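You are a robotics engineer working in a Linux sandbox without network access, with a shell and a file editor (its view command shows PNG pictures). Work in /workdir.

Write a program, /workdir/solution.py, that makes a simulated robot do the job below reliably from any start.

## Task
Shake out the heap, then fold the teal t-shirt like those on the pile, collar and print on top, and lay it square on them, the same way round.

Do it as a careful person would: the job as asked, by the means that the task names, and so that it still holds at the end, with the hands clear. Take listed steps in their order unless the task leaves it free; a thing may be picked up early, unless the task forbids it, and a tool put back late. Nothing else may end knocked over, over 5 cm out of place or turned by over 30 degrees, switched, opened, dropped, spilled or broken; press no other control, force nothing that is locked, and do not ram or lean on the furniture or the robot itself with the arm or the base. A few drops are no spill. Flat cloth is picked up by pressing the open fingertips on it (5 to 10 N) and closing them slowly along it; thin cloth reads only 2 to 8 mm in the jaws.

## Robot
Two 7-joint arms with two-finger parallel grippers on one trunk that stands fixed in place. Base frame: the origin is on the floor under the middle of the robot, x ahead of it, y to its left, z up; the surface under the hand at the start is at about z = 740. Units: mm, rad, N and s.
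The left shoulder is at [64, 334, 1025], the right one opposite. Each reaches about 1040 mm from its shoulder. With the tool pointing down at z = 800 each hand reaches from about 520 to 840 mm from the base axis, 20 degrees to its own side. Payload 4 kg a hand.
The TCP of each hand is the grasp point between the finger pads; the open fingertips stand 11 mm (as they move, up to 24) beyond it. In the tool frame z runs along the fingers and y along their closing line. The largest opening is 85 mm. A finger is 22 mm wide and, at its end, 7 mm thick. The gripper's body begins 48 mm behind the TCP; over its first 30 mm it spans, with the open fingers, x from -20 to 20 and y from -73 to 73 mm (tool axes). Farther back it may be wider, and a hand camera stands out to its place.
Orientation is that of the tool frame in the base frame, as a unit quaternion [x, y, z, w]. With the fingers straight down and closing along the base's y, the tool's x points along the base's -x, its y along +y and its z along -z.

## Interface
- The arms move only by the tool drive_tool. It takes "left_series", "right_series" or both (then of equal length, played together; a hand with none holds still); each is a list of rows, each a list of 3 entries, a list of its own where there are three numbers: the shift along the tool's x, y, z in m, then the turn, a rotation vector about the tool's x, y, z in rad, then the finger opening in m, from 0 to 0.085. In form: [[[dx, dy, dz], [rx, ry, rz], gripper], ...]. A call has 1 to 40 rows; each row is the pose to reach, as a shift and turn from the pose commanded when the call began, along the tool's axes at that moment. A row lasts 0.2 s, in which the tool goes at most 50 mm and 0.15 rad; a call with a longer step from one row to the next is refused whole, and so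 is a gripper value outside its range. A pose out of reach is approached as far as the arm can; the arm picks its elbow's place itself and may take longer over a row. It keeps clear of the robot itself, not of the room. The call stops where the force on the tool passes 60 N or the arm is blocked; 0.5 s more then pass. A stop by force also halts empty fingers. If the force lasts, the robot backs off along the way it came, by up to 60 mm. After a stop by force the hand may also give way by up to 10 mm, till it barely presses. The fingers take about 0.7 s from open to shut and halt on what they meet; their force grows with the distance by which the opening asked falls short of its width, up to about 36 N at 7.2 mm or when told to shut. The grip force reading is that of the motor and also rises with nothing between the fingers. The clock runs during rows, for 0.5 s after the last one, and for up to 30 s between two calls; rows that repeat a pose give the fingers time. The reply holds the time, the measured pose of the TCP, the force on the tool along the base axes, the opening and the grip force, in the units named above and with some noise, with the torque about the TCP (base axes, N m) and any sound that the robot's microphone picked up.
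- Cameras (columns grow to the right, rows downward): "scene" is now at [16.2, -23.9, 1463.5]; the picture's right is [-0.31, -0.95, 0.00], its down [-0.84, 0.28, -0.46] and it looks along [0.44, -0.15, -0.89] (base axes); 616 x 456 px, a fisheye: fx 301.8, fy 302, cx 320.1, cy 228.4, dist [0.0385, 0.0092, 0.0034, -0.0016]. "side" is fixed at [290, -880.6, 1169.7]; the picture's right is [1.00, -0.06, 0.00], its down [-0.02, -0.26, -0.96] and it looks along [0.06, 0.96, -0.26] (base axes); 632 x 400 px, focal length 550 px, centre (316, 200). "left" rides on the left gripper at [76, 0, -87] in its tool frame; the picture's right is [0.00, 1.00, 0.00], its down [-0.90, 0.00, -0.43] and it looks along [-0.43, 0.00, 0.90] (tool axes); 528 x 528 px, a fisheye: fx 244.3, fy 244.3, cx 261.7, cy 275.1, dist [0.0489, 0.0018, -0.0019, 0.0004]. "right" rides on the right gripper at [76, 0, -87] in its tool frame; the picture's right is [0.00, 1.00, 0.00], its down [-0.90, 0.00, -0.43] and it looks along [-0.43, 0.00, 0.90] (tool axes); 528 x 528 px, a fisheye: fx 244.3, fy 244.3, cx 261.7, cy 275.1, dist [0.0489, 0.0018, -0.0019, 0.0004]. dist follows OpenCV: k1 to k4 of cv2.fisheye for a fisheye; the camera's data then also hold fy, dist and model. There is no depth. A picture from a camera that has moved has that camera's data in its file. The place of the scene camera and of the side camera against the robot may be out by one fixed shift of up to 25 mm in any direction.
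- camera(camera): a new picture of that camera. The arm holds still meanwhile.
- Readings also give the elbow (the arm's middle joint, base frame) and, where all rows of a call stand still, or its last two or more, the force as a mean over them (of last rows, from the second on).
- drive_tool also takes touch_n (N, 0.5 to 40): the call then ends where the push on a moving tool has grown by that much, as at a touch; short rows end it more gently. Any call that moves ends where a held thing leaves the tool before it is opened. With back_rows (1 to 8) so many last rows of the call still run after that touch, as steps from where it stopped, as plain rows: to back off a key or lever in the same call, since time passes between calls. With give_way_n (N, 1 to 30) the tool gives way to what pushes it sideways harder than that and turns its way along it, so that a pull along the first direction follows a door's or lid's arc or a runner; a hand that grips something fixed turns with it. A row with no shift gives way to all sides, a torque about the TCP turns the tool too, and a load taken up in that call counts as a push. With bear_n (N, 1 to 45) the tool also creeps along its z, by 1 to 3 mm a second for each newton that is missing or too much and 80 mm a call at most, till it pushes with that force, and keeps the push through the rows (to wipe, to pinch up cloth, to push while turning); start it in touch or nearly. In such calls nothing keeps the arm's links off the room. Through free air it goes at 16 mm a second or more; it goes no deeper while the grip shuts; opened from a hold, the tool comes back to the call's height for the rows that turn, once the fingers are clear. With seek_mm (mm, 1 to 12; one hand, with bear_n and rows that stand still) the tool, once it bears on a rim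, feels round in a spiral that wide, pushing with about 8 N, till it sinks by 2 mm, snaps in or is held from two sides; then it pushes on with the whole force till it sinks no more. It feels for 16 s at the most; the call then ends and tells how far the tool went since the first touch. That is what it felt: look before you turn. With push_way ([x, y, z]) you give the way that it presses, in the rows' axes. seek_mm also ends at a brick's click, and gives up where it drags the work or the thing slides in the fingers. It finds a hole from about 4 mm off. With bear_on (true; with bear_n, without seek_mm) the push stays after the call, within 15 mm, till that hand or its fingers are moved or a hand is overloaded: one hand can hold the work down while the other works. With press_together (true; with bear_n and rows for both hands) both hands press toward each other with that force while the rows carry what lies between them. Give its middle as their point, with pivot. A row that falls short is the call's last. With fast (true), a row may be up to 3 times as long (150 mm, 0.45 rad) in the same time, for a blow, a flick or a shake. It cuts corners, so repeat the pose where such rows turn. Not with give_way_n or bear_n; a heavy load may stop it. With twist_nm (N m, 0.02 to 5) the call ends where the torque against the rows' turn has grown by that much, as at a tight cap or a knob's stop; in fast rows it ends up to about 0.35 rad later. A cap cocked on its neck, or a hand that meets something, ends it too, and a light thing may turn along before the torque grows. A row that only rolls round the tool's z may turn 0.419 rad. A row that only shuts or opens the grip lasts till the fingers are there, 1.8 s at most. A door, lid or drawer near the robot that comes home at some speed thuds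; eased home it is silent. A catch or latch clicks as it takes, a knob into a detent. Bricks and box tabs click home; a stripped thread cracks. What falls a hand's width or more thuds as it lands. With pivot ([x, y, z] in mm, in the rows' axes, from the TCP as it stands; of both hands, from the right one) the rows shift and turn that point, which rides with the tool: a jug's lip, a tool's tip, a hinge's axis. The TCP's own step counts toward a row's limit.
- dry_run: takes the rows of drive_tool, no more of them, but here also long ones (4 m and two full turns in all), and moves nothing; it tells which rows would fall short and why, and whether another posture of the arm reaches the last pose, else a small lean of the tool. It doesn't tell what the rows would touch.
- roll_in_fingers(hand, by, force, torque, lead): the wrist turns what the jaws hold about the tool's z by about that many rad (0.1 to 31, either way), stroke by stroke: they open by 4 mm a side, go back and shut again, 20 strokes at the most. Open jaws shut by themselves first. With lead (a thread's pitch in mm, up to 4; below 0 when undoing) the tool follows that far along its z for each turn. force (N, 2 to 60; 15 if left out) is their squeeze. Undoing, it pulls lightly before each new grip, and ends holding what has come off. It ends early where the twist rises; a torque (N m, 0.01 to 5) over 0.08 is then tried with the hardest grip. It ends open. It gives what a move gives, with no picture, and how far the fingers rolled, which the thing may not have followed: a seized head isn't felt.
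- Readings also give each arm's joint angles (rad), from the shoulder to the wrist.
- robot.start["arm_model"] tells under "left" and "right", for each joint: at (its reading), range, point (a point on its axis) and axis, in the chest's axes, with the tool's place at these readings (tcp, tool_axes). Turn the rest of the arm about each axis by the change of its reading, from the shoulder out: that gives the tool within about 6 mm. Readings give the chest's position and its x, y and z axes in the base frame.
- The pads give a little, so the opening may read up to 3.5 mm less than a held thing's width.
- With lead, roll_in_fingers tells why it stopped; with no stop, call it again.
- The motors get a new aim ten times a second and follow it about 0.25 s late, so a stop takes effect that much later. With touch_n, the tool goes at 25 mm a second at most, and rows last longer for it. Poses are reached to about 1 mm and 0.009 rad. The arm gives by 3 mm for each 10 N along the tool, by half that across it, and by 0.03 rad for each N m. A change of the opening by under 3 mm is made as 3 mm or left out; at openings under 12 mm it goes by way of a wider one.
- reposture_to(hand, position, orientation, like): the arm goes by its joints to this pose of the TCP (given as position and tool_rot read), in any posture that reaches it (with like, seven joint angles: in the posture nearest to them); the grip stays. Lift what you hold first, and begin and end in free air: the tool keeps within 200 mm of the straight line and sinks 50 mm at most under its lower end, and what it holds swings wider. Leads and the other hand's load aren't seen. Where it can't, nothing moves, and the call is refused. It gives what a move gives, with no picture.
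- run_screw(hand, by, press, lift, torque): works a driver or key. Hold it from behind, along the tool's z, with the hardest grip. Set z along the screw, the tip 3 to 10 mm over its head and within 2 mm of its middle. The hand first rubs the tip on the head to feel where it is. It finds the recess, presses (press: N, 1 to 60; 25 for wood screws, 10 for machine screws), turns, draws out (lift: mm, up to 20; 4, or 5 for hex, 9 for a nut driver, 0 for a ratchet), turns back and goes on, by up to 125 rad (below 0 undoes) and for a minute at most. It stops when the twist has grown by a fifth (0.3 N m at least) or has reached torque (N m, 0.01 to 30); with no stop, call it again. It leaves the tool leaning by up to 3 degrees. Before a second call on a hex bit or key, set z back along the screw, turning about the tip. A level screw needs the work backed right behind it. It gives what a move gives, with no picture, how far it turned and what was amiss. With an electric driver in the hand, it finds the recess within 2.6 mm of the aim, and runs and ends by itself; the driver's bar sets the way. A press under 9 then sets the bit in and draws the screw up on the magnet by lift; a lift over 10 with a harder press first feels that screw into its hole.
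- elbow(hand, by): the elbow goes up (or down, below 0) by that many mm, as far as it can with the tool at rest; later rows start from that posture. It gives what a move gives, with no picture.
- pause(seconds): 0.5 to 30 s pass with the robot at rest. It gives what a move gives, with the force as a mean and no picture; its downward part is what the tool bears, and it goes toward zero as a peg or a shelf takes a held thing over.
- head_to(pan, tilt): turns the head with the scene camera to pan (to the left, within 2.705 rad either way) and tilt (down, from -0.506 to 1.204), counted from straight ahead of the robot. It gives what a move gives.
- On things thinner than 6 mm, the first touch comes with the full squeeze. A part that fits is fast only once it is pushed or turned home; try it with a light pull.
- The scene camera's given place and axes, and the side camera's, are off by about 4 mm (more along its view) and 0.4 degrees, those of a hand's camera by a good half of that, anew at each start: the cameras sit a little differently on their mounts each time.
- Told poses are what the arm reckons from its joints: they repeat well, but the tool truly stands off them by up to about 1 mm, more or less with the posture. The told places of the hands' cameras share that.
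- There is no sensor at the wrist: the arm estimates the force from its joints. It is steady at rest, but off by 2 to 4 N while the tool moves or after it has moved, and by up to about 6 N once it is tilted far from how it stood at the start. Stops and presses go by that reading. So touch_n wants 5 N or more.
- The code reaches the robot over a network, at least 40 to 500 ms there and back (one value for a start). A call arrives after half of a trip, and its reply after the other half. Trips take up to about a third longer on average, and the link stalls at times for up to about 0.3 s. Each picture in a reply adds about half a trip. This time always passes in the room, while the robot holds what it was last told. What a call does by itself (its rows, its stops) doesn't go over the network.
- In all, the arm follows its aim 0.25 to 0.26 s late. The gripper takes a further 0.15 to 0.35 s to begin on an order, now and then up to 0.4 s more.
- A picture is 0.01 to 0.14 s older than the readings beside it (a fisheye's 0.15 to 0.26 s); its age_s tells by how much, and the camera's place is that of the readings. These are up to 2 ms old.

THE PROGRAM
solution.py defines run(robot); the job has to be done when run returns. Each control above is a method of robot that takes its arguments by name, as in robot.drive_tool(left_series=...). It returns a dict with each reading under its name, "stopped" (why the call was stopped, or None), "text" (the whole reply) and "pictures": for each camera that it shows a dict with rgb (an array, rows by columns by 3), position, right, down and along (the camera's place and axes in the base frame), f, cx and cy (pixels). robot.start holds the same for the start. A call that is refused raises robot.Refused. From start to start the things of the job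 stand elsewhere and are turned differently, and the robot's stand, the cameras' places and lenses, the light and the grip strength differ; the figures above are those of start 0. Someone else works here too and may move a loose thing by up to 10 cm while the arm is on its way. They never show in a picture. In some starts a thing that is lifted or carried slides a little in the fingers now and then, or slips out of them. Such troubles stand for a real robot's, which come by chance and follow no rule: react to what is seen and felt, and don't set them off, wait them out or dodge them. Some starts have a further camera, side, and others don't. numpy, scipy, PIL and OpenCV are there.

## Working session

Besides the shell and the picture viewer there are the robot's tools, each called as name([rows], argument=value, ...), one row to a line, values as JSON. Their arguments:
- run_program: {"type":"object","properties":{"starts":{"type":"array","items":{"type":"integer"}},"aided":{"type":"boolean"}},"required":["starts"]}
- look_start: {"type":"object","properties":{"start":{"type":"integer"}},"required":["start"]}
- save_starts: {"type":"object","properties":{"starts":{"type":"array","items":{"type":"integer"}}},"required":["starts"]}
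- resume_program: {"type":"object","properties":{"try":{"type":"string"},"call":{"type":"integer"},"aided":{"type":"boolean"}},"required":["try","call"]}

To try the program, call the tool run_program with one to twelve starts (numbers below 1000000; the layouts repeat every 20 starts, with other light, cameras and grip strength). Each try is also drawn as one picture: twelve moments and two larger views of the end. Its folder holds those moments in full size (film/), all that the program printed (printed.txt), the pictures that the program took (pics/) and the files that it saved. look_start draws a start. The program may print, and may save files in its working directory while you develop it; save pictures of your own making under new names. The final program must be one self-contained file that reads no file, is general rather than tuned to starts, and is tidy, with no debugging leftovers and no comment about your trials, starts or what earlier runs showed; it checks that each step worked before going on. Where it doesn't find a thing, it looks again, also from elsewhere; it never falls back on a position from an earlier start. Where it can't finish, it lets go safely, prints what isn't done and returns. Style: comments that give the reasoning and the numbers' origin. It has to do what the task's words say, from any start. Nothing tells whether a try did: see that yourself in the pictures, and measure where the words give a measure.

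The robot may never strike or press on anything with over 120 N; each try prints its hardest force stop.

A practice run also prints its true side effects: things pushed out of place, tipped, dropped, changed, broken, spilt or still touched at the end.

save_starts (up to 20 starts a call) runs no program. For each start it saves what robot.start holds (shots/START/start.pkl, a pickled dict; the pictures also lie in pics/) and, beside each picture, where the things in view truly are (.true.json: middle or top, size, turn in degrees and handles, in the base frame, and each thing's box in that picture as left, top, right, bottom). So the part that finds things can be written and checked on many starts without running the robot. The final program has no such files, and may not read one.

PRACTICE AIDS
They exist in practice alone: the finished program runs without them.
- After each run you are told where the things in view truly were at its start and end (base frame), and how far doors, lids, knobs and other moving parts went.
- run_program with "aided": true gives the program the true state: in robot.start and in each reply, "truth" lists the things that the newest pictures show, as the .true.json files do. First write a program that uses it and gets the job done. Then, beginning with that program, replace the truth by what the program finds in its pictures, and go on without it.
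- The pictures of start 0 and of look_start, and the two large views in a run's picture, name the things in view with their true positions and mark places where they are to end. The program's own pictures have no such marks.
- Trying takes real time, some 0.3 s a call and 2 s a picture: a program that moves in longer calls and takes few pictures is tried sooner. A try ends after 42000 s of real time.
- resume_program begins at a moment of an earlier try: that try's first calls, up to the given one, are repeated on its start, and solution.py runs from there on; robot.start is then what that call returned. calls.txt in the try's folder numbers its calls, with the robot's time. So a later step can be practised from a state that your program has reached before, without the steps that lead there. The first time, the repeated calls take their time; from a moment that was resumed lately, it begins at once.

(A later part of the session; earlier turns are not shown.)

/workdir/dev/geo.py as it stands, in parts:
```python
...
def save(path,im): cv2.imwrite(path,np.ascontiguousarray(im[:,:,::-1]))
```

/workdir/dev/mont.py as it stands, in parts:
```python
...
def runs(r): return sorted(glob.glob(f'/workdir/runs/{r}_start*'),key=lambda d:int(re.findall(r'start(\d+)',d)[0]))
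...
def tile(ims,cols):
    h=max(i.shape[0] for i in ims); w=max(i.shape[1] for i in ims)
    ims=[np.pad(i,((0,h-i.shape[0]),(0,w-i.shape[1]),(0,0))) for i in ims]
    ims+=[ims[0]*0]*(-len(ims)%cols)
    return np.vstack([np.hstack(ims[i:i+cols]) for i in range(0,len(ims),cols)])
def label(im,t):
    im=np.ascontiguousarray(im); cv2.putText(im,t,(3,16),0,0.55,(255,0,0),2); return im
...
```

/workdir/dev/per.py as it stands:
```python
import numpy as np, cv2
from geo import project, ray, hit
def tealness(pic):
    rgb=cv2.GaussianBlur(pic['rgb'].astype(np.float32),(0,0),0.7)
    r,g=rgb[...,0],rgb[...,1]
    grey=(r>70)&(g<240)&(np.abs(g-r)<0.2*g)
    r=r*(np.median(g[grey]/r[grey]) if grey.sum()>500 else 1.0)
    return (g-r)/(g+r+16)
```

```bash
cd /workdir/dev; ls -la --time-style=full-iso ../runs/007_start2/printed.txt ../runs/008_start5/printed.txt; for d in 007_start2 008_start5; do grep -E "^LAY|^sleeve|^grips|SHORT|STOP| close " ../runs/$d/log.txt | cut -c1-230; echo; done
cat > vv.py <<'E'
import sys,glob,re,cv2,numpy as np
from mont import tile,label,runs
from geo import save
ims=[]; sc=float(sys.argv[3]); pat=sys.argv[4].split(',') if len(sys.argv)>4 else ['']
for r in sys.argv[1].split(','):
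  for d in (runs(r) if '_' not in r else ['/workdir/runs/'+r]):
    for f in sorted(glob.glob(d+'/v*.png')):
        t=f.split('/')[-1][:-4]
        if not any(t.endswith(p) for p in pat): continue
        im=cv2.imread(f)[:,:,::-1]
        if im.shape[1]>600: im=im[:,:430]
        ims.append(label(cv2.resize(im,None,fx=sc,fy=sc,interpolation=cv2.INTER_AREA),d.split('start')[-1]+' '+t))
save('/workdir/view/a.png',tile(ims,int(sys.argv[2])))
E
python3 vv.py 007,008 5 0.85
```

```text
-rw-r--r-- 1 agent agent 0 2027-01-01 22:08:38.606801530 +0000 ../runs/007_start2/printed.txt
-rw-r--r-- 1 agent agent 0 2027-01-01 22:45:12.582055733 +0000 ../runs/008_start5/printed.txt
LAY A Frame([ 264.1 -175. ],-1.1) 0.59 0.48 left [207.0, 345.0, 241.0, 237.0, 231.0, 231.0] right [201.0, 263.0, 225.0, 225.0, 227.0, 225.0] end [659.0, 659.0, 657.0]
sleeve [154. 354.]
grips {'left': array([625., 209.]), 'right': array([158., 330.])} {'left': np.float64(133.34094368340945), 'right': np.float64(138.3165905631659)}
#9 [   48s, 131.2] close (1 rows) | l [881.7, 25.2, 767.2] F[-0.7, -1.0, 3.6] o3.1 | r [429.4, 142.1, 768.1] F[-0.5, -0.1, 7.5] o3.8 
LAY B Frame([ 272.  -199.7],3.3) 0.43 0.35 left [123.0, 123.0, 121.0, 123.0, 125.0, 121.0] right [211.0, 253.0, 217.0, 223.0, 229.0, 235.0] end [666.0, 659.0, 648.0]
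#20 [  235s, 151.6] close (1 rows) | l [843.2, -63.6, 769.1] F[1.6, -1.1, 1.9] o3.8 | r [357.4, -95.3, 768.1] F[-2.1, 0.4, 12.2] o2.8 
LAY C Frame([218.1  28.4],2.1) 0.41 0.42 left [105.0, 103.0, 105.0, 105.0, 101.0, 93.0] right [215.0, 303.0, 249.0, 249.0, 253.0, 257.0] end [423.0, 675.0, 667.0]
sleeve [ 130. -326.]
#30 [  330s, 167.8] close (1 rows) | l [432.6, 421.2, 1104.3] F[2.3, -1.8, 0.0] o39.9 | r [362.9, -277.6, 767.5] F[1.6, 1.1, 12.2] o3.5 
LAY spread Frame([219.5 -32.2],1.8) 0.33 0.49 left [133.0, 139.0, 151.0, 157.0, 159.0, 155.0] right [151.0, 283.0, 209.0, 197.0, 195.0, 195.0] end [671.0, 671.0, 665.0]
sleeve [ 154. -294.]
#40 [  408s, 182.9] close (1 rows) | l [432.5, 421.0, 1103.9] F[-0.6, -1.6, -0.4] o39.9 | r [386.8, -306.1, 767.6] F[2.8, 0.5, 10.9] o5.2 
LAY spread Frame([ 216.7 -101.8],8.8) 0.36 0.47 left [117.0, 123.0, 131.0, 133.0, 135.0, 133.0] right [199.0, 287.0, 225.0, 221.0, 219.0, 219.0] end [647.0, 651.0, 647.0]
sleeve [ 126. -310.]
#50 [  486s, 198.9] close (1 rows) | l [432.5, 421.1, 1104.0] F[1.5, -1.3, 0.2] o39.9 | r [391.0, -375.6, 767.7] F[2.4, 1.6, 9.5] o3.5 
LAY spread Frame([ 220.7 -172.4],17.2) 0.3 0.56 left [119.0, 119.0, 123.0, 123.0, 117.0, 107.0] right [209.0, 283.0, 229.0, 231.0, 237.0, 213.0] end [643.0, 653.0, 641.0]
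grips {'right': array([ 599., -219.]), 'left': array([ 118., -288.])} {'left': np.float64(-165.49603803486528), 'right': np.float64(-171.59429477020603)}
#60 [  576s, 215.3] close (1 rows) | l [418.1, -395.6, 767.6] F[3.1, 1.8, 2.6] o4.5 | r [851.7, -204.5, 768.5] F[-1.5, 0.7, 2.3] o5.2 
LAY D Frame([ 210.  -185.2],13.7) 0.54 0.52 left [135.0, 141.0, 149.0, 151.0, 151.0, 145.0] right [115.0, 109.0, 129.0, 135.0, 135.0, 139.0] end [665.0, 665.0, 648.0]
#71 [  716s, 233.7] close (1 rows) | l [795.9, 73.2, 772.2] F[1.8, -0.7, 4.9] o5.2 | r [844.5, -143.7, 770.6] F[-0.2, -1.6, 4.0] o6.3 
LAY E Frame([ 190.5 -168.1],5.6) 0.35 0.52 left [137.0, 169.0, 171.0] right [115.0, 123.0, 129.0] end [355.0, 353.0, 339.0]
#79 [  901s, 251.6] close (1 rows) | l [505.6, 7.4, 772.0] F[0.7, -2.1, 8.7] o7.3 | r [529.9, -239.1, 771.5] F[-1.1, -1.1, 8.3] o6.6 
#87 [ 1214s, 269.9] up SHORT  (2 rows) | l [247.7, -462.7, 825.1] F[0.1, -1.9, -2.0] o34.3 | r [252.0, -723.3, 849.6] F[-1.0, 0.2, -1.6] o34.3 

LAY A Frame([ 295.2 -194.9],-0.9) 0.33 0.62 left [179.0, 221.0, 221.0, 239.0, 247.0, 259.0] right [151.0, 139.0, 127.0, 217.0, 223.0, 229.0] end [651.0, 651.0, 647.0]
sleeve [220. 248.]
#9 [   58s, 149.0] close (1 rows) | l [519.0, 32.3, 765.8] F[0.0, 0.4, 4.6] o4.3 | r [429.2, -621.3, 1103.1] F[-1.6, -0.7, 0.3] o85.3 
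LAY spread Frame([ 295.6 -195.1],-0.6) 0.45 0.65 left [185.0, 303.0, 249.0, 249.0, 249.0, 255.0] right [153.0, 139.0, 127.0, 219.0, 227.0, 231.0] end [653.0, 651.0, 647.0]
sleeve [190. 326.]
#19 [  174s, 167.1] close (1 rows) | l [488.3, 108.5, 764.9] F[0.0, -1.1, 4.7] o4.3 | r [429.2, -621.6, 1103.3] F[0.9, -0.2, -1.0] o85.3 
LAY spread Frame([ 296.9 -193.4],-1.1) 0.48 0.67 left [207.0, 335.0, 253.0, 255.0, 255.0, 261.0] right [153.0, 139.0, 127.0, 215.0, 221.0, 225.0] end [645.0, 645.0, 643.0]
sleeve [166. 368.]
grips {'left': array([611., 233.]), 'right': array([170., 344.])} {'left': np.float64(156.15396578538102), 'right': np.float64(144.4945567651633)}
#29 [  272s, 187.7] close (1 rows) | l [899.5, 29.7, 767.7] F[-2.6, -1.3, 3.6] o7.6 | r [473.6, 137.8, 767.9] F[0.8, -0.1, 6.2] o4.0 
LAY B Frame([ 291.5 -183.6],1.6) 0.37 0.63 left [103.0, 105.0, 105.0, 107.0, 105.0, 101.0] right [167.0, 157.0, 149.0, 241.0, 249.0, 251.0] end [589.0, 655.0, 645.0]
#40 [  465s, 212.7] close (1 rows) | l [866.9, -83.5, 770.0] F[-2.4, -1.5, 1.6] o4.3 | r [380.8, -99.6, 768.5] F[-0.8, 0.3, 9.0] o7.2 
LAY C Frame([232.    7.2],1.3) 0.44 0.6 left [111.0, 109.0, 109.0, 113.0, 111.0, 107.0] right [241.0, 303.0, 253.0, 257.0, 263.0, 269.0] end [626.0, 655.0, 647.0]
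sleeve [ 116. -324.]
#50 [  619s, 233.2] close (1 rows) | l [428.2, 418.2, 1100.8] F[0.1, -0.2, -1.4] o40.3 | r [358.2, -298.6, 767.6] F[0.5, -1.5, 11.8] o5.0 
LAY spread Frame([237.4 -47.6],7.9) 0.34 0.66 left [111.0, 113.0, 113.0, 113.0, 103.0, 91.0] right [229.0, 297.0, 251.0, 259.0, 273.0, 171.0] end [486.0, 649.0, 631.0]
sleeve [ 108. -316.]
#60 [  717s, 251.5] close (1 rows) | l [428.3, 418.5, 1101.1] F[-0.4, -0.4, -0.2] o40.3 | r [389.5, -329.8, 767.9] F[0.6, 1.8, 8.9] o5.8 
LAY spread Frame([ 249.3 -101.5],13.3) 0.3 0.6 left [113.0, 117.0, 117.0, 115.0, 105.0, 89.0] right [221.0, 281.0, 229.0, 247.0, 271.0, 105.0] end [504.0, 645.0, 620.0]
sleeve [  98. -272.]
#70 [  841s, 270.1] close (1 rows) | l [428.3, 418.3, 1101.1] F[-0.7, -0.1, -1.1] o40.3 | r [407.6, -327.0, 768.6] F[2.4, 0.3, 9.8] o6.5 
LAY spread Frame([ 274.6 -177.4],20.9) 0.25 0.61 left [115.0, 121.0, 123.0, 121.0, 109.0, 89.0] right [203.0, 233.0, 207.0, 235.0, 269.0, 49.0] end [535.0, 635.0, 601.0]
grips {'right': array([ 545., -244.]), 'left': array([ 216., -218.])} {'left': np.float64(-170.73830155979203), 'right': np.float64(-181.00173310225304)}
#80 [  969s, 289.7] close (1 rows) | l [554.1, -290.7, 765.7] F[-0.8, -0.7, 1.3] o2.9 | r [862.9, -213.4, 768.7] F[-1.1, 0.6, 2.1] o10.8 
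LAY D Frame([ 274.6 -176. ],19.7) 0.26 0.6 left [117.0, 125.0, 127.0, 125.0, 109.0, 83.0] right [203.0, 229.0, 181.0, 235.0, 275.0, 29.0] end [532.0, 629.0, 595.0]
#91 [ 1118s, 311.4] close (1 rows) | l [805.2, 84.3, 770.4] F[-2.7, 0.1, 3.5] o5.0 | r [880.4, -139.9, 767.8] F[-0.7, -1.2, -0.6] o0.0 
LAY E Frame([ 265.7 -185.8],26.3) 0.41 0.59 left [111.0, 111.0, 111.0] right [209.0, 247.0, 199.0] end [354.0, 413.0, 495.0]
#99 [ 1345s, 331.9] close (1 rows) | l [579.1, 54.7, 766.0] F[0.0, 0.3, -1.8] o0.0 | r [697.8, -182.2, 767.0] F[-1.0, 1.0, 2.2] o3.6 
```

View /workdir/view/a.png

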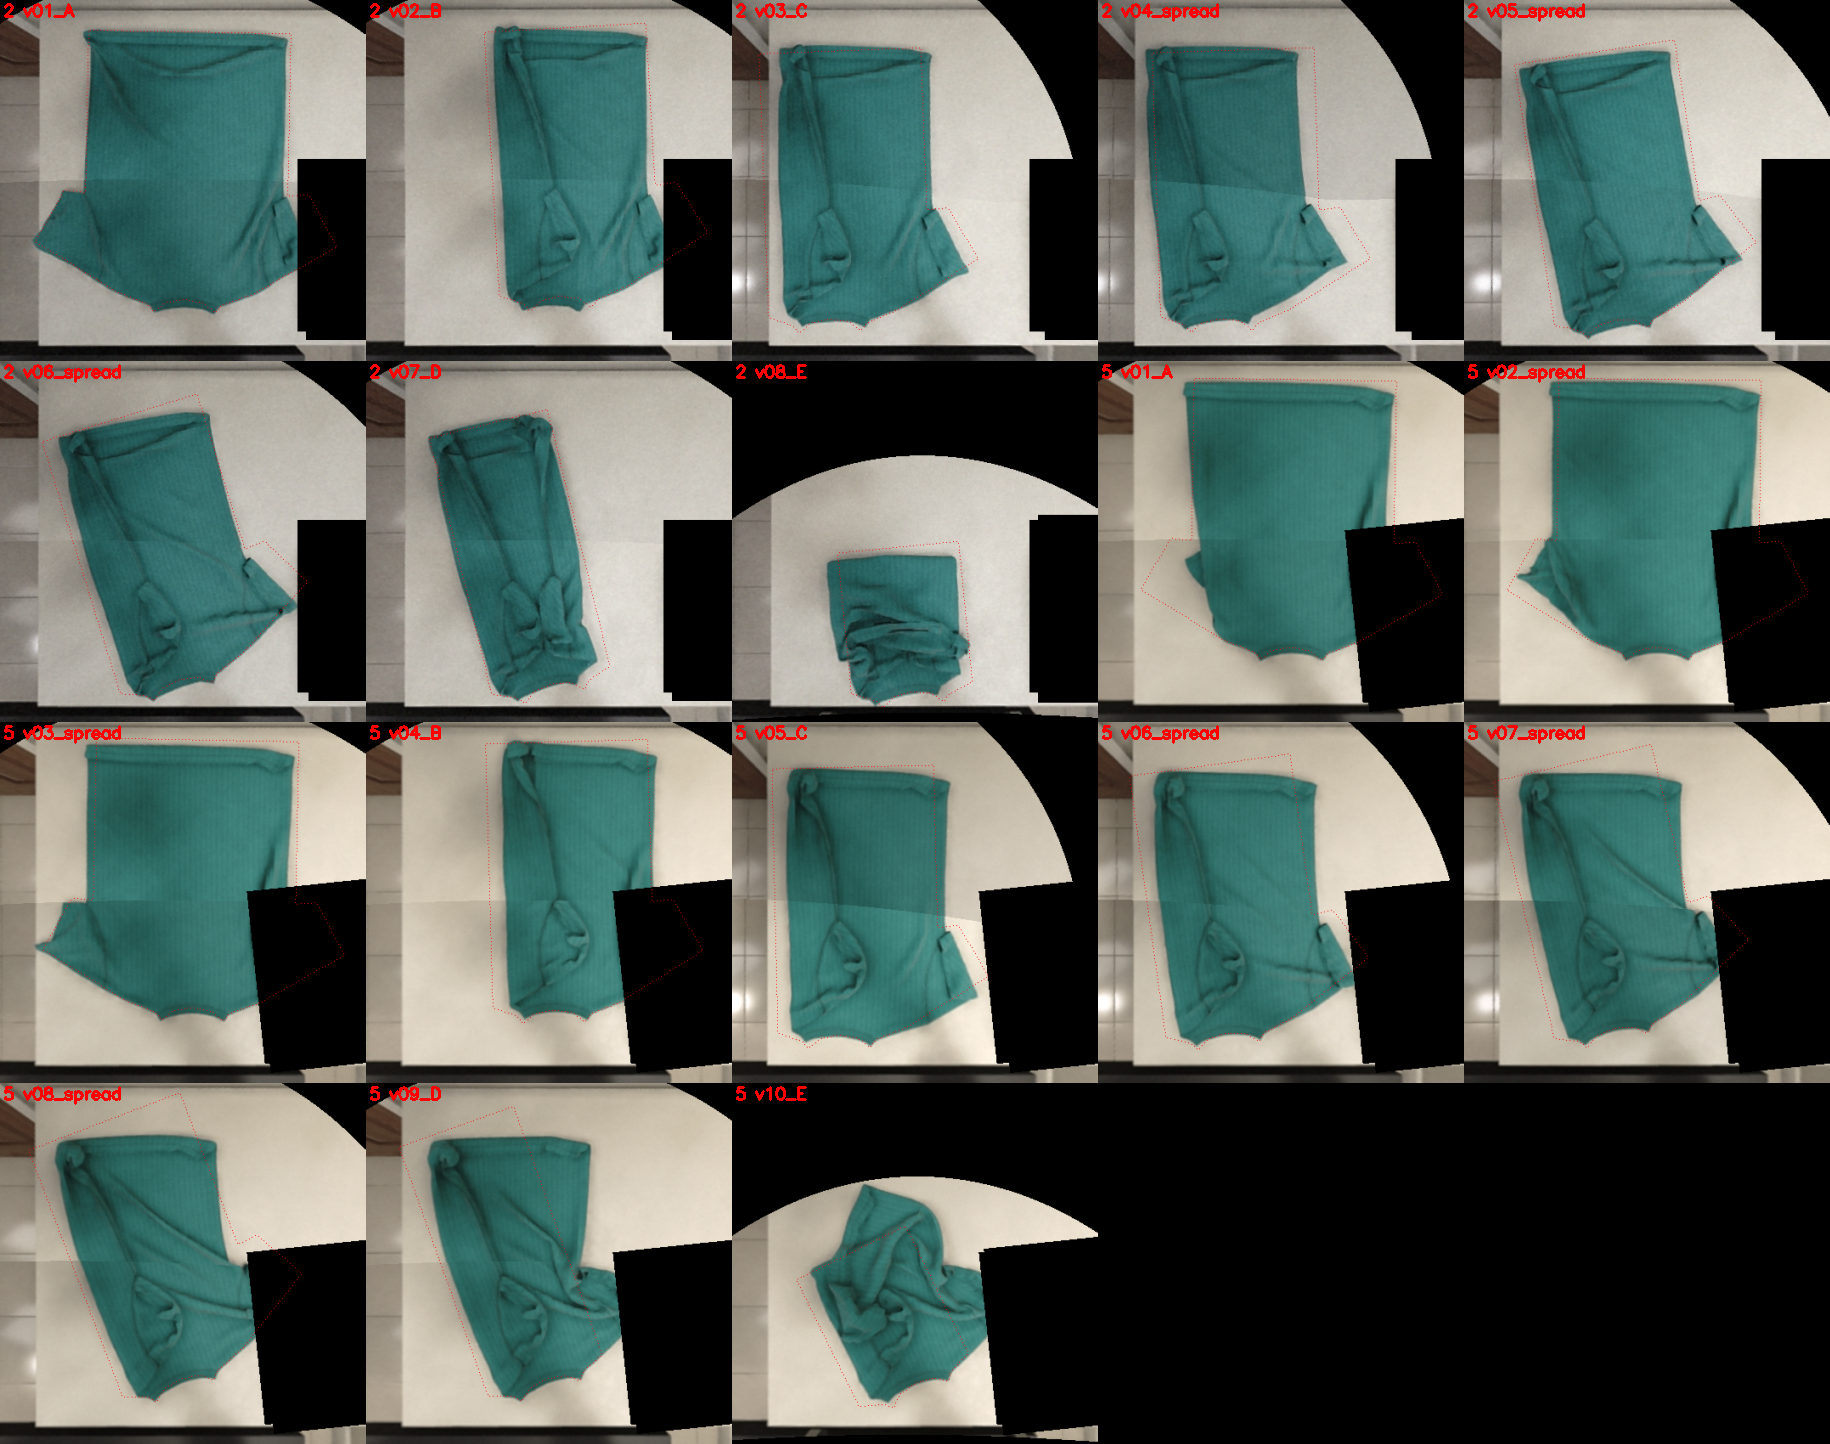

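```bash
cd /workdir; ls; ls dev; ls runs; cat solution.py; wc -l dev/*.py
```

```text
dev
pics
runs
shots
solution.py
start0
view
__pycache__
bot.py
bot2.py
bot3.py
fold.py
geo.py
kin.py
mk.py
mock.py
mont.py
orth.py
per.py
see.py
vv.py
002_start0
003_start1
004_start0
004_start1
004_start2
004_start3
005_start0
005_start1
005_start10
005_start2
005_start3
005_start4
005_start5
005_start8
006_start0
006_start1
006_start10
006_start11
006_start12
006_start2
006_start3
006_start4
006_start5
006_start7
006_start8
006_start9
007_start2
008_start5
import sys; sys.path.insert(0,'/workdir/dev')
import fold
from fold import *
MOCK=False
def run(robot):
    fold.MOCK=MOCK
    b=Folder(robot)
    if MOCK: b.rep('left',[450,100,1100,-30,90,-30,85]); b.rep('right',[450,-520,1100,-20,90,0,85])
    b.sync(); b.pic('scene','begin'); things=b.r.camera(camera='scene')['truth']; b.pile=pile_of(things)
    L=b.lay((None,None),660,Frame([270,-175],0),'A')
    L=b.spread(L,1,(None,None))
    b.side_fold(L,1,140,L.side(1,560,620)-98)
    L=b.lay((143,None),660,L.f,'B')
    to=Frame([225,20],0); b.shift(L,to,660)
    L=b.lay((143,None),660,to,'C')
    L=b.spread(L,-1,(143,None))
    b.side_fold(L,-1,283-L.side(1,60,200),283-L.side(1,480,620))
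    L=b.lay((143,143),660,L.f,'D')
    b.hem_fold(L,368)
    L=b.lay((143,143),372,L.f,'E',xs=(420,))
    b.transfer(L,across=b.pile.o[1]<-510)
    b.pause(2)
   61 dev/bot.py
  103 dev/bot2.py
   67 dev/bot3.py
   85 dev/fold.py
   47 dev/geo.py
   57 dev/kin.py
    6 dev/mk.py
   55 dev/mock.py
   30 dev/mont.py
   17 dev/orth.py
    8 dev/per.py
   80 dev/see.py
   13 dev/vv.py
  629 total
```

```bash
cd /workdir; cat dev/fold.py dev/bot2.py dev/bot3.py
```

```text
from bot3 import *
from see import *
from geo import save
MOCK=False
PARK={'left':[430,420,1080],'right':[430,-620,1080]}
class Folder(Bot3):
    k=0
    def clear(b):
        """open, rise, leave"""
        b.go(**{h:b.mod(h,g=34) for h in H if b.st[h][6]==0},what='open')
        b.go(**{h:b.mod(h,d=-Rof(b.st[h])[:,2]*45+[0,0,30]) for h in H},what='up')
    def survey(b,yc,xs=(380,640),tag=''):
        pics=[]
        for i,x in enumerate(xs):
            R=b.at('right',[x,yc,1110],cam=0,g=85,dmax=710)
            if i==0: b.go(left=[b.mod('left',z=max(930,b.st['left'][2]),roll=b.st['left'][5]) if b.st['left'][0]<700 else b.at('left',[700,b.st['left'][1]+60,980]),b.at('left',PARK['left'],roll=0,g=40)],right=[b.at('right',[np.clip(b.st['right'][0],400,650),min(b.st['right'][1],yc)-60,950]),R],step=90,what='survey')
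            else: b.go(right=R,step=90,what='survey')
            pics.append(b.pic('right',f'{tag}{i}'))
        b.M,b.rgb=top_view(pics,pile=b.pile); return b.M
    def lay(b,folded,length,guess,tag,xs=(380,640)):
        M=b.survey(guess.o[1],xs,tag)
        if MOCK:
            M=np.full(M.shape,-1,np.float32); cv2.fillPoly(M,[((guess.at(*polygon(folded,length).T)-[X0,Y0])/RES)[:,::-1].astype(np.int32)],1.)
        L=Lay(M,folded,length,guess); b.k+=1
        save(f'v{b.k:02d}_{tag}.png',draw(b.rgb,L.f,polygon(folded,length)))
        b.say('LAY',tag,L.f,round(L.score,2),round(L.neck,2),'left',[L.side(1,t,t+40) for t in range(50,length-30,110)],'right',[L.side(-1,t,t+40) for t in range(50,length-30,110)],'end',[L.end(s,s+30) for s in (90,-15,-120)])
        return L
    def near_pose(b,h,P,F,g=None):
        sg=1 if h=='right' else -1
        line=np.interp(P[0],[60,F[0]],[330*sg,F[1]]); gap=sg*(line-P[1])
        return b.at(h,P,roll=0,g=g,el=90-np.degrees(np.arcsin(np.clip((175-gap)/333,0,.7))),az=90*sg)
    def spread(b,L,sign,folded):
        h='left' if sign>0 else 'right'
        for k in range(3):
            p=L.extreme(-0.25,sign,60,290); want=np.array([160,355*sign]); d=want-p; b.say('sleeve',p)
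            if abs(p[1])>330: break
            d=d*min(1,75/np.linalg.norm(d)); P=L.f.at(p[0],p[1]-sign*16); Q=L.f.at(p[0]+d[0],p[1]+d[1]-sign*8); Q[1]=min(Q[1],165)
            other='right' if h=='left' else 'left'
            b.go(**{h:b.sym(h,[*P,800],L.f.v),other:b.at(other,PARK[other])},step=90,what='to sleeve'); b.pinch([h])
            b.go(**{h:[b.mod(h,d=[*(Q-P)*0.4,45]),b.mod(h,d=[*(Q-P),10])]},step=35,what='spread'); b.clear()
            L=b.lay(folded,660,L.f,'spread')
        return L
    def side_fold(b,L,sign,w0,w1,loss=22,hk=0.8):
        """fold line from lateral w0 at the top to w1 at the hem"""
        far,near=('left','right') if sign>0 else ('right','left')
        end=L.end(sign*140,sign*200); edge=L.side(sign,end-110,end-50); tip=L.extreme(-0.25,sign,60,290)
        G={far:np.array([end-32,sign*(edge-22)]),near:tip+[4,-sign*24]}
        pose={far:lambda P,g=None:b.at(far,P,roll=0,g=g,dmax=712),near:lambda P,g=None:b.near_pose(near,P,L.f.at(*G[far]),g)}
        w={h:sign*(w0+(w1-w0)*G[h][0]/end) for h in H}; b.say('grips',G,w)
        b.go(**{far:[pose[far]([*L.f.at(*G[far])+[-150,0],980],40),pose[far]([*L.f.at(*G[far]),790],40)],near:[pose[near]([*L.f.at(G[near][0],0),900],40),pose[near]([*L.f.at(*G[near]),790],40)]},step=80,what='to side')
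        b.pinch(H)
        P={h:[] for h in H}
        for q in (0.1,0.25,0.4,0.5,0.6,0.75,0.9,1):
            for h in H:
                r=abs(G[h][1]-w[h]); u=r*(1-2*q) if q<0.5 else (r-loss)*(1-2*q)
                P[h].append(pose[h]([*L.f.at(G[h][0],w[h]+sign*u),752+hk*(r-loss)*(1-abs(1-2*q)**1.4)]))
        b.go(**P,step=45,what='side fold'); b.pic('scene','folded')
        b.clear()
    def shift(b,L,to,length):
        w=L.side(1,100,500)-24
        G={'left':(length-70,w),'right':(90,w)}
        pose={'left':lambda P,g=None:b.at('left',P,roll=0,g=g,dmax=712),'right':lambda P,g=None:b.near_pose('right',P,[820,P[1]],g)}
        b.go(**{h:[pose[h]([*L.f.at(G[h][0]-(150 if h=='left' else 0),w-(100 if h=='right' else -60)),950],40),pose[h]([*L.f.at(*G[h]),795],40)] for h in H},step=80,what='to shift')
        b.pinch(H,dz=1.5)
        b.go(**{h:[pose[h]([*L.f.at(*G[h]),755]),pose[h]([*to.at(*G[h]),755]),pose[h]([*to.at(*G[h]),748])] for h in H},step=40,what='shift')
        b.clear()
    def hem_fold(b,L,length,loss=25):
        end=L.end(-100,100); S={'left':L.side(1,end-90,end-30)-28,'right':28-L.side(-1,end-90,end-30)}; t=end-30
        pose=lambda h,t,z,g=None: b.at(h,[*L.f.at(t,S[h]),z],roll=0,g=g,dmax=712)
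        b.go(**{h:[b.at(h,[*L.f.at(t-150,S[h]*1.6),950],roll=0,g=40),pose(h,t,795,40)] for h in H},step=80,what='to hem')
        b.pinch(H,dz=1.5); r=t-length
        b.go(**{h:[pose(h,length+(r if q<0.5 else r-loss)*(1-2*q),756+0.8*(r-loss)*(1-abs(1-2*q)**1.4)) for q in (0.1,0.25,0.4,0.5,0.6,0.75,0.9,1)] for h in H},step=45,what='hem fold')
        b.clear()
    def transfer(b,L,across,dz=3):
        end=L.end(-100,100); S={'left':L.side(1,end-90,end-30)-26,'right':26-L.side(-1,end-90,end-30)}; t=end-24; half=(S['left']-S['right'])/2
        sg={'left':1,'right':-1}
        c=-90 if across else 0; cam={h:L.f.a+c for h in H}
        b.go(**{h:[b.at(h,[*L.f.at(t,S[h]*1.6),950],cam=cam[h],g=44),b.at(h,[*L.f.at(t,S[h]),800],cam=cam[h],g=44,dmax=725)] for h in H},step=80,what='to fold')
        b.pinch(H,dz=dz)
        b.go(**{h:[b.at(h,[*L.f.at(t-dt,S[h]),z],cam=cam[h]) for dt,z in((50,850),(150,1060),(130,1210))] for h in H},step=45,what='lift'); b.pic('scene','package')
        p=b.pile; on=lambda h,u,z: b.at(h,[*p.at(u,sg[h]*half),779+z],cam=p.a+c,dmax=722)
        b.go(**{h:[on(h,120,430),on(h,206,410),on(h,206,370)] for h in H},step=45,hold=2,what='over pile'); b.pic('scene','over')
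        b.go(**{h:[on(h,120,300),on(h,-120,60),on(h,-162,22),on(h,-164,10)] for h in H},step=40,what='lay'); b.pic('scene','laid')
        b.clear()
        b.go(left=[b.at('left',[350,-250,950]),b.at('left',PARK['left'],roll=0)],right=[b.mod('right',z=950),b.at('right',[*(p.o-[40,0]),1100],cam=0,g=85)],step=90); b.pic('right','final'); b.pic('scene','final')
import numpy as np, time, json, pickle
from scipy.spatial.transform import Rotation as Rot
from kin import Arm, tool, natural, ext, SH, unit
H=('left','right')
def Rof(s): return tool(s[3],s[4],180+s[5])
def wrap(a): return (a+180)%360-180
class Bot:
    """state per hand: [x,y,z,az,el,roll,grip]"""
    def __init__(s,robot,state=None):
        s.r=robot; s.last=robot.start; s.t0=time.time(); s.n=0; s.f=open('log.txt','w'); s.pics=[]; s.truth=None
        s.arm={h:Arm(robot.start,h) for h in H} if 'arm_model' in robot.start else None
        s.st={}; s.cmd={}
        s.note_truth(s.last)
        if state is not None:
            s.st={h:np.array(state[h],float) for h in H}; s.cmd={h:(s.st[h][:3].copy(),Rof(s.st[h])) for h in H}
    def note_truth(s,r):
        for t in r.get('truth',[]) or []:
            if t['name']=='teal t-shirt': s.truth=t
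    def say(s,*a): print(*a,file=s.f,flush=True)
    def meas(s,h): return np.array(s.last[h+'_position'],float),Rot.from_quat(s.last[h+'_tool_rot']).as_matrix()
    def log(s,what):
        L=s.last; s.n+=1; s.note_truth(L)
        s.say(f"#{s.n} [{time.time()-s.t0:5.0f}s, {L['clock']:.1f}] {what}",*[f"| {h[0]} {L[h+'_position']} F{L[h+'_ft_force']} o{L[h+'_opening']}" for h in H],('STOP '+str(L.get('stopped'))) if L.get('stopped') else '')
        s.say('   q',L['left_joint angles'],L['right_joint angles'])
        s.say('   st',json.dumps({h:np.round(v,3).tolist() for h,v in s.st.items()}))
        if s.truth: s.say('   T',s.truth['own_corners'],s.truth['neck'],s.truth['lies_open'],s.truth['top_z'])
    def pose(s,h,p,cam=None,roll=None,g=None,el=None,az=None):
        a,e=natural(h,p); a=a if az is None else az; e=e if el is None else el
        if cam is not None: roll=wrap(a-cam)
        if roll is None: roll=s.st[h][5]
        return np.array([*p,a,e,roll,s.st[h][6] if g is None else g],float)
    def rep(s,h,st,q=(0,0.3,0,1.3,0,1.5,0)):
        st=np.array(st,float); R=Rof(st)
        q,e,_=s.arm[h].ik(st[:3],R,q)
        s.last=s.r.reposture_to(hand=h,position=st[:3].tolist(),orientation=Rot.from_matrix(R).as_quat().tolist(),like=q.tolist())
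        s.st[h]=st; s.cmd[h]=(st[:3].copy(),R); s.log('rep')
    def play(s,paths,what='',**kw):
        n=len(next(iter(paths.values()))); i=0
        while i<n:
            rows={h:[] for h in paths}; j=i
            while j<n and j-i<40:
                new={}
                for h,P in paths.items():
                    p0,R0=s.cmd[h]; new[h]=[(R0.T@(P[j][:3]-p0)/1000).tolist(),Rot.from_matrix(R0.T@Rof(P[j])).as_rotvec().tolist(),float(np.clip(P[j][6],0,85))/1000]
                if j>i and max(np.linalg.norm(r[1]) for r in new.values())>2.7: break
                for h in paths: rows[h].append(new[h])
                j+=1
            s.last=s.r.drive_tool(**{h+'_series':r for h,r in rows.items()},**kw); short=False
            for h,P in paths.items():
                s.st[h]=np.array(P[j-1],float); s.cmd[h]=(s.st[h][:3].copy(),Rof(s.st[h])); mp,mR=s.meas(h)
                if s.last.get('stopped') or kw.get('bear_n') or np.linalg.norm(mp-s.cmd[h][0])>15:
                    k=min(range(i,j),key=lambda k:np.linalg.norm(P[k][:3]-mp))
                    s.st[h]=np.array(P[k],float); s.st[h][:3]=mp; s.cmd[h]=(mp,mR); short=True
            s.log(what+(' SHORT '+s.last['text'][:300].split('clock')[0].replace('\n',' ') if short else '')+f' ({j-i} rows)')
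            i=j
            if s.last.get('stopped'): break
        return s.last
    def path(s,way,step=45,astep=0.13,hold=0):
        out={h:[] for h in way}; cur={h:s.st[h] for h in way}
        for i in range(len(next(iter(way.values())))):
            n=1
            for h in way:
                a,b=cur[h],way[h][i]; ts=np.linspace(0,1,9); Rs=[Rof(a+(b-a)*t) for t in ts]
                ang=8*max(np.linalg.norm(Rot.from_matrix(Rs[k].T@Rs[k+1]).as_rotvec()) for k in range(8))
                n=max(n,int(np.ceil(np.linalg.norm(b[:3]-a[:3])/step)),int(np.ceil(ang/astep)))
            for h in way:
                a,b=cur[h],way[h][i]
                for k in range(1,n+1):
                    r=a+(b-a)*k/n; r[6]=b[6]; out[h].append(r)
                cur[h]=b
        for h in way: out[h]+=[out[h][-1]]*hold
        return out
    def go(s,left=None,right=None,step=45,astep=0.13,hold=0,what='go',**kw):
        way={h:(w if isinstance(w,list) else [w]) for h,w in(('left',left),('right',right)) if w is not None}
        if step>50: kw['fast']=True; astep=max(astep,0.3)
        return s.play(s.path(way,step,astep,hold),what,**kw)
    def mod(s,h,**k):
        r=s.st[h].copy()
        for n,v in k.items():
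            if n=='d': r[:3]+=v
            elif n=='p': r[:3]=v
            else: r[['x','y','z','az','el','roll','g'].index(n)]=v
        return r
    def pic(s,c,tag=''):
        r=s.r.camera(camera=c); s.n+=1; s.note_truth(r); p=r['pictures'][c]
        s.say(f'#{s.n} pic {c} {tag}'); s.pics.append((s.n,c,tag,p,s.truth,{h:s.st[h].copy() for h in s.st}))
        pickle.dump(s.pics[-1],open(f'p{s.n:03d}_{c}_{tag}.pkl','wb'))
        return p
    def head(s,pan,tilt):
        s.last=s.r.head_to(pan=pan,tilt=tilt); s.log('head')
    def pause(s,t):
        s.last=s.r.pause(seconds=t); s.log('pause')
    def pinch(s,hands,nrows=1,dz=0.0,what='close'):
        """hands hover over their places with their opening set"""
        s.go(**{h:s.mod(h,z=740+ext(s.st[h][6])+dz) for h in hands},what='down')
        P={}
        for h in hands:
            g=s.st[h][6]; P[h]=[s.mod(h,g=x,z=740+ext(x)+dz) for x in np.linspace(g,0,nrows+1)[1:]]
        s.play(P,what)
def variant(robot):
    T=[t for t in robot.start['truth'] if t['name'].startswith('folded')][0]['centre'][:2]
    ref=[(406,-610),(416,-560),(414,-598),(421,-587),(435,-561),(406,-501),(408,-532),(395,-496),(432,-518),(430,-562),(420,-571),(439,-627),(419,-476),(420,-507),(441,-590),(403,-558),(428,-560),(412,-510),(410,-636),(420,-560)]
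    return int(np.argmin([np.hypot(T[0]-a,T[1]-b) for a,b in ref]))
from bot2 import *
import cv2
from geo import project, ray, hit
from per import tealness
def ang(u): return np.degrees(np.arctan2(u[1],u[0]))
def vec(a): return np.array([np.cos(np.radians(a)),np.sin(np.radians(a))])
def sample(pic,P,im=None):
    uv=project(pic,P).astype(np.float32)
    return cv2.remap(tealness(pic) if im is None else im,uv[...,0],uv[...,1],cv2.INTER_LINEAR,borderValue=0)
def top_mask(pic,z=745,box=(100,1000,-900,300),res=2):
    X,Y=np.meshgrid(np.arange(box[0],box[1],res),np.arange(box[2],box[3],res),indexing='ij')
    P=np.stack([X,Y,np.full(X.shape,z)],-1).astype(float)
    m=(sample(pic,P)>0.16).astype(np.uint8)
    return cv2.morphologyEx(m,cv2.MORPH_OPEN,np.ones((3,3),np.uint8)),P
def blob_near(m,P,xy):
    n,lab,st,_=cv2.connectedComponentsWithStats(m)
    c=[k for k in range(1,n) if st[k,4]>1500]
    k=min(c,key=lambda k:np.linalg.norm(P[lab==k][:,:2].mean(0)-xy))
    return P[lab==k][:,:2]
def lowest(pic,axis,z0=930,up=25):
    v=unit(np.r_[axis-pic['position'][:2],0]); w=np.array([-v[1],v[0],0])
    Z,S=np.meshgrid(np.arange(z0,1400,2.),np.arange(-250,250,2.),indexing='ij')
    P=np.r_[axis,0]+S[...,None]*w+Z[...,None]*np.array([0,0,1.])
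    m=cv2.morphologyEx((sample(pic,P)>0.16).astype(np.uint8),cv2.MORPH_OPEN,np.ones((2,2),np.uint8))
    n,lab,st,_=cv2.connectedComponentsWithStats(m)
    if n<2: return None
    m=lab==1+np.argmax(st[1:,4]); r0=np.argmax(m.any(1)); r1=r0+up//2
    if r1>=len(m): return None
    n,lab=cv2.connectedComponents(m[:r1+1].astype(np.uint8)); k=lab[r0].max()
    c=np.nonzero(lab[r1]==k)[0]
    return P[r1,c].mean(0),len(c)*2
def cross(o1,p1,o2,p2):
    d1,d2=unit(p1-o1),unit(p2-o2)
    t=np.linalg.lstsq(np.c_[d1,-d2],o2-o1,rcond=None)[0]
    a,b=o1+t[0]*d1,o2+t[1]*d2
    return (a+b)/2,np.linalg.norm(a-b)
class Bot3(Bot):
    def __init__(s,robot):
        super().__init__(robot)
        if s.arm is None:
            d=pickle.load(open('/workdir/shots/0/start.pkl','rb')); s.arm={h:Arm(d,h) for h in H}
    def sync(s):
        s.last=s.r.pause(seconds=0.5)
        for h in H:
            p,R=s.meas(h); z=R[:,2]; el=np.degrees(np.arcsin(np.clip(-z[2],-1,1)))
            az=ang(z) if el<87 else natural(h,p)[0]
            D=tool(az,el,180).T@R; roll=np.degrees(np.arctan2(D[1,0],D[0,0])); o=s.last[h+'_opening']
            s.st[h]=np.array([*p,az,el,roll,0 if o<15 else min(o,85)]); s.cmd[h]=(p,R)
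        s.log('sync')
    def at(s,h,P,cam=None,roll=None,g=None,el=None,az=None,dmax=700):
        """pose with the fingertips' middle at P"""
        P=np.array(P,float); a,e=natural(h,P,dmax=dmax,L=333); a=a if az is None else az; e=e if el is None else el
        if cam is not None: roll=wrap(a-cam)
        if roll is None: roll=s.st[h][5]
        st=np.array([*P,a,e,roll,s.st[h][6] if g is None else g],float)
        st[:3]-=23*Rof(st)[:,2]
        return st
    def tip(s,h): return s.st[h][:3]+23*Rof(s.st[h])[:,2]
    def touch_z(s,st,g,z0=740):
        R=Rof(st); return z0-ext(g)*R[2,2]+11*abs(R[2,0])+(g/2+4)*abs(R[2,1])
    def pinch(s,hands,z0=740,dz=0.0):
        s.go(**{h:s.mod(h,z=s.touch_z(s.st[h],s.st[h][6],z0)+dz) for h in hands},what='down')
        s.go(**{h:s.mod(h,g=0,z=s.touch_z(s.st[h],0,z0)+dz) for h in hands},what='close')
    def sym(s,h,P,u,g=40,lim=90):
        st=s.at(h,P,cam=ang(u),g=g)
        if abs(st[5])>lim: st[5]=wrap(st[5]+180)
        return st
```

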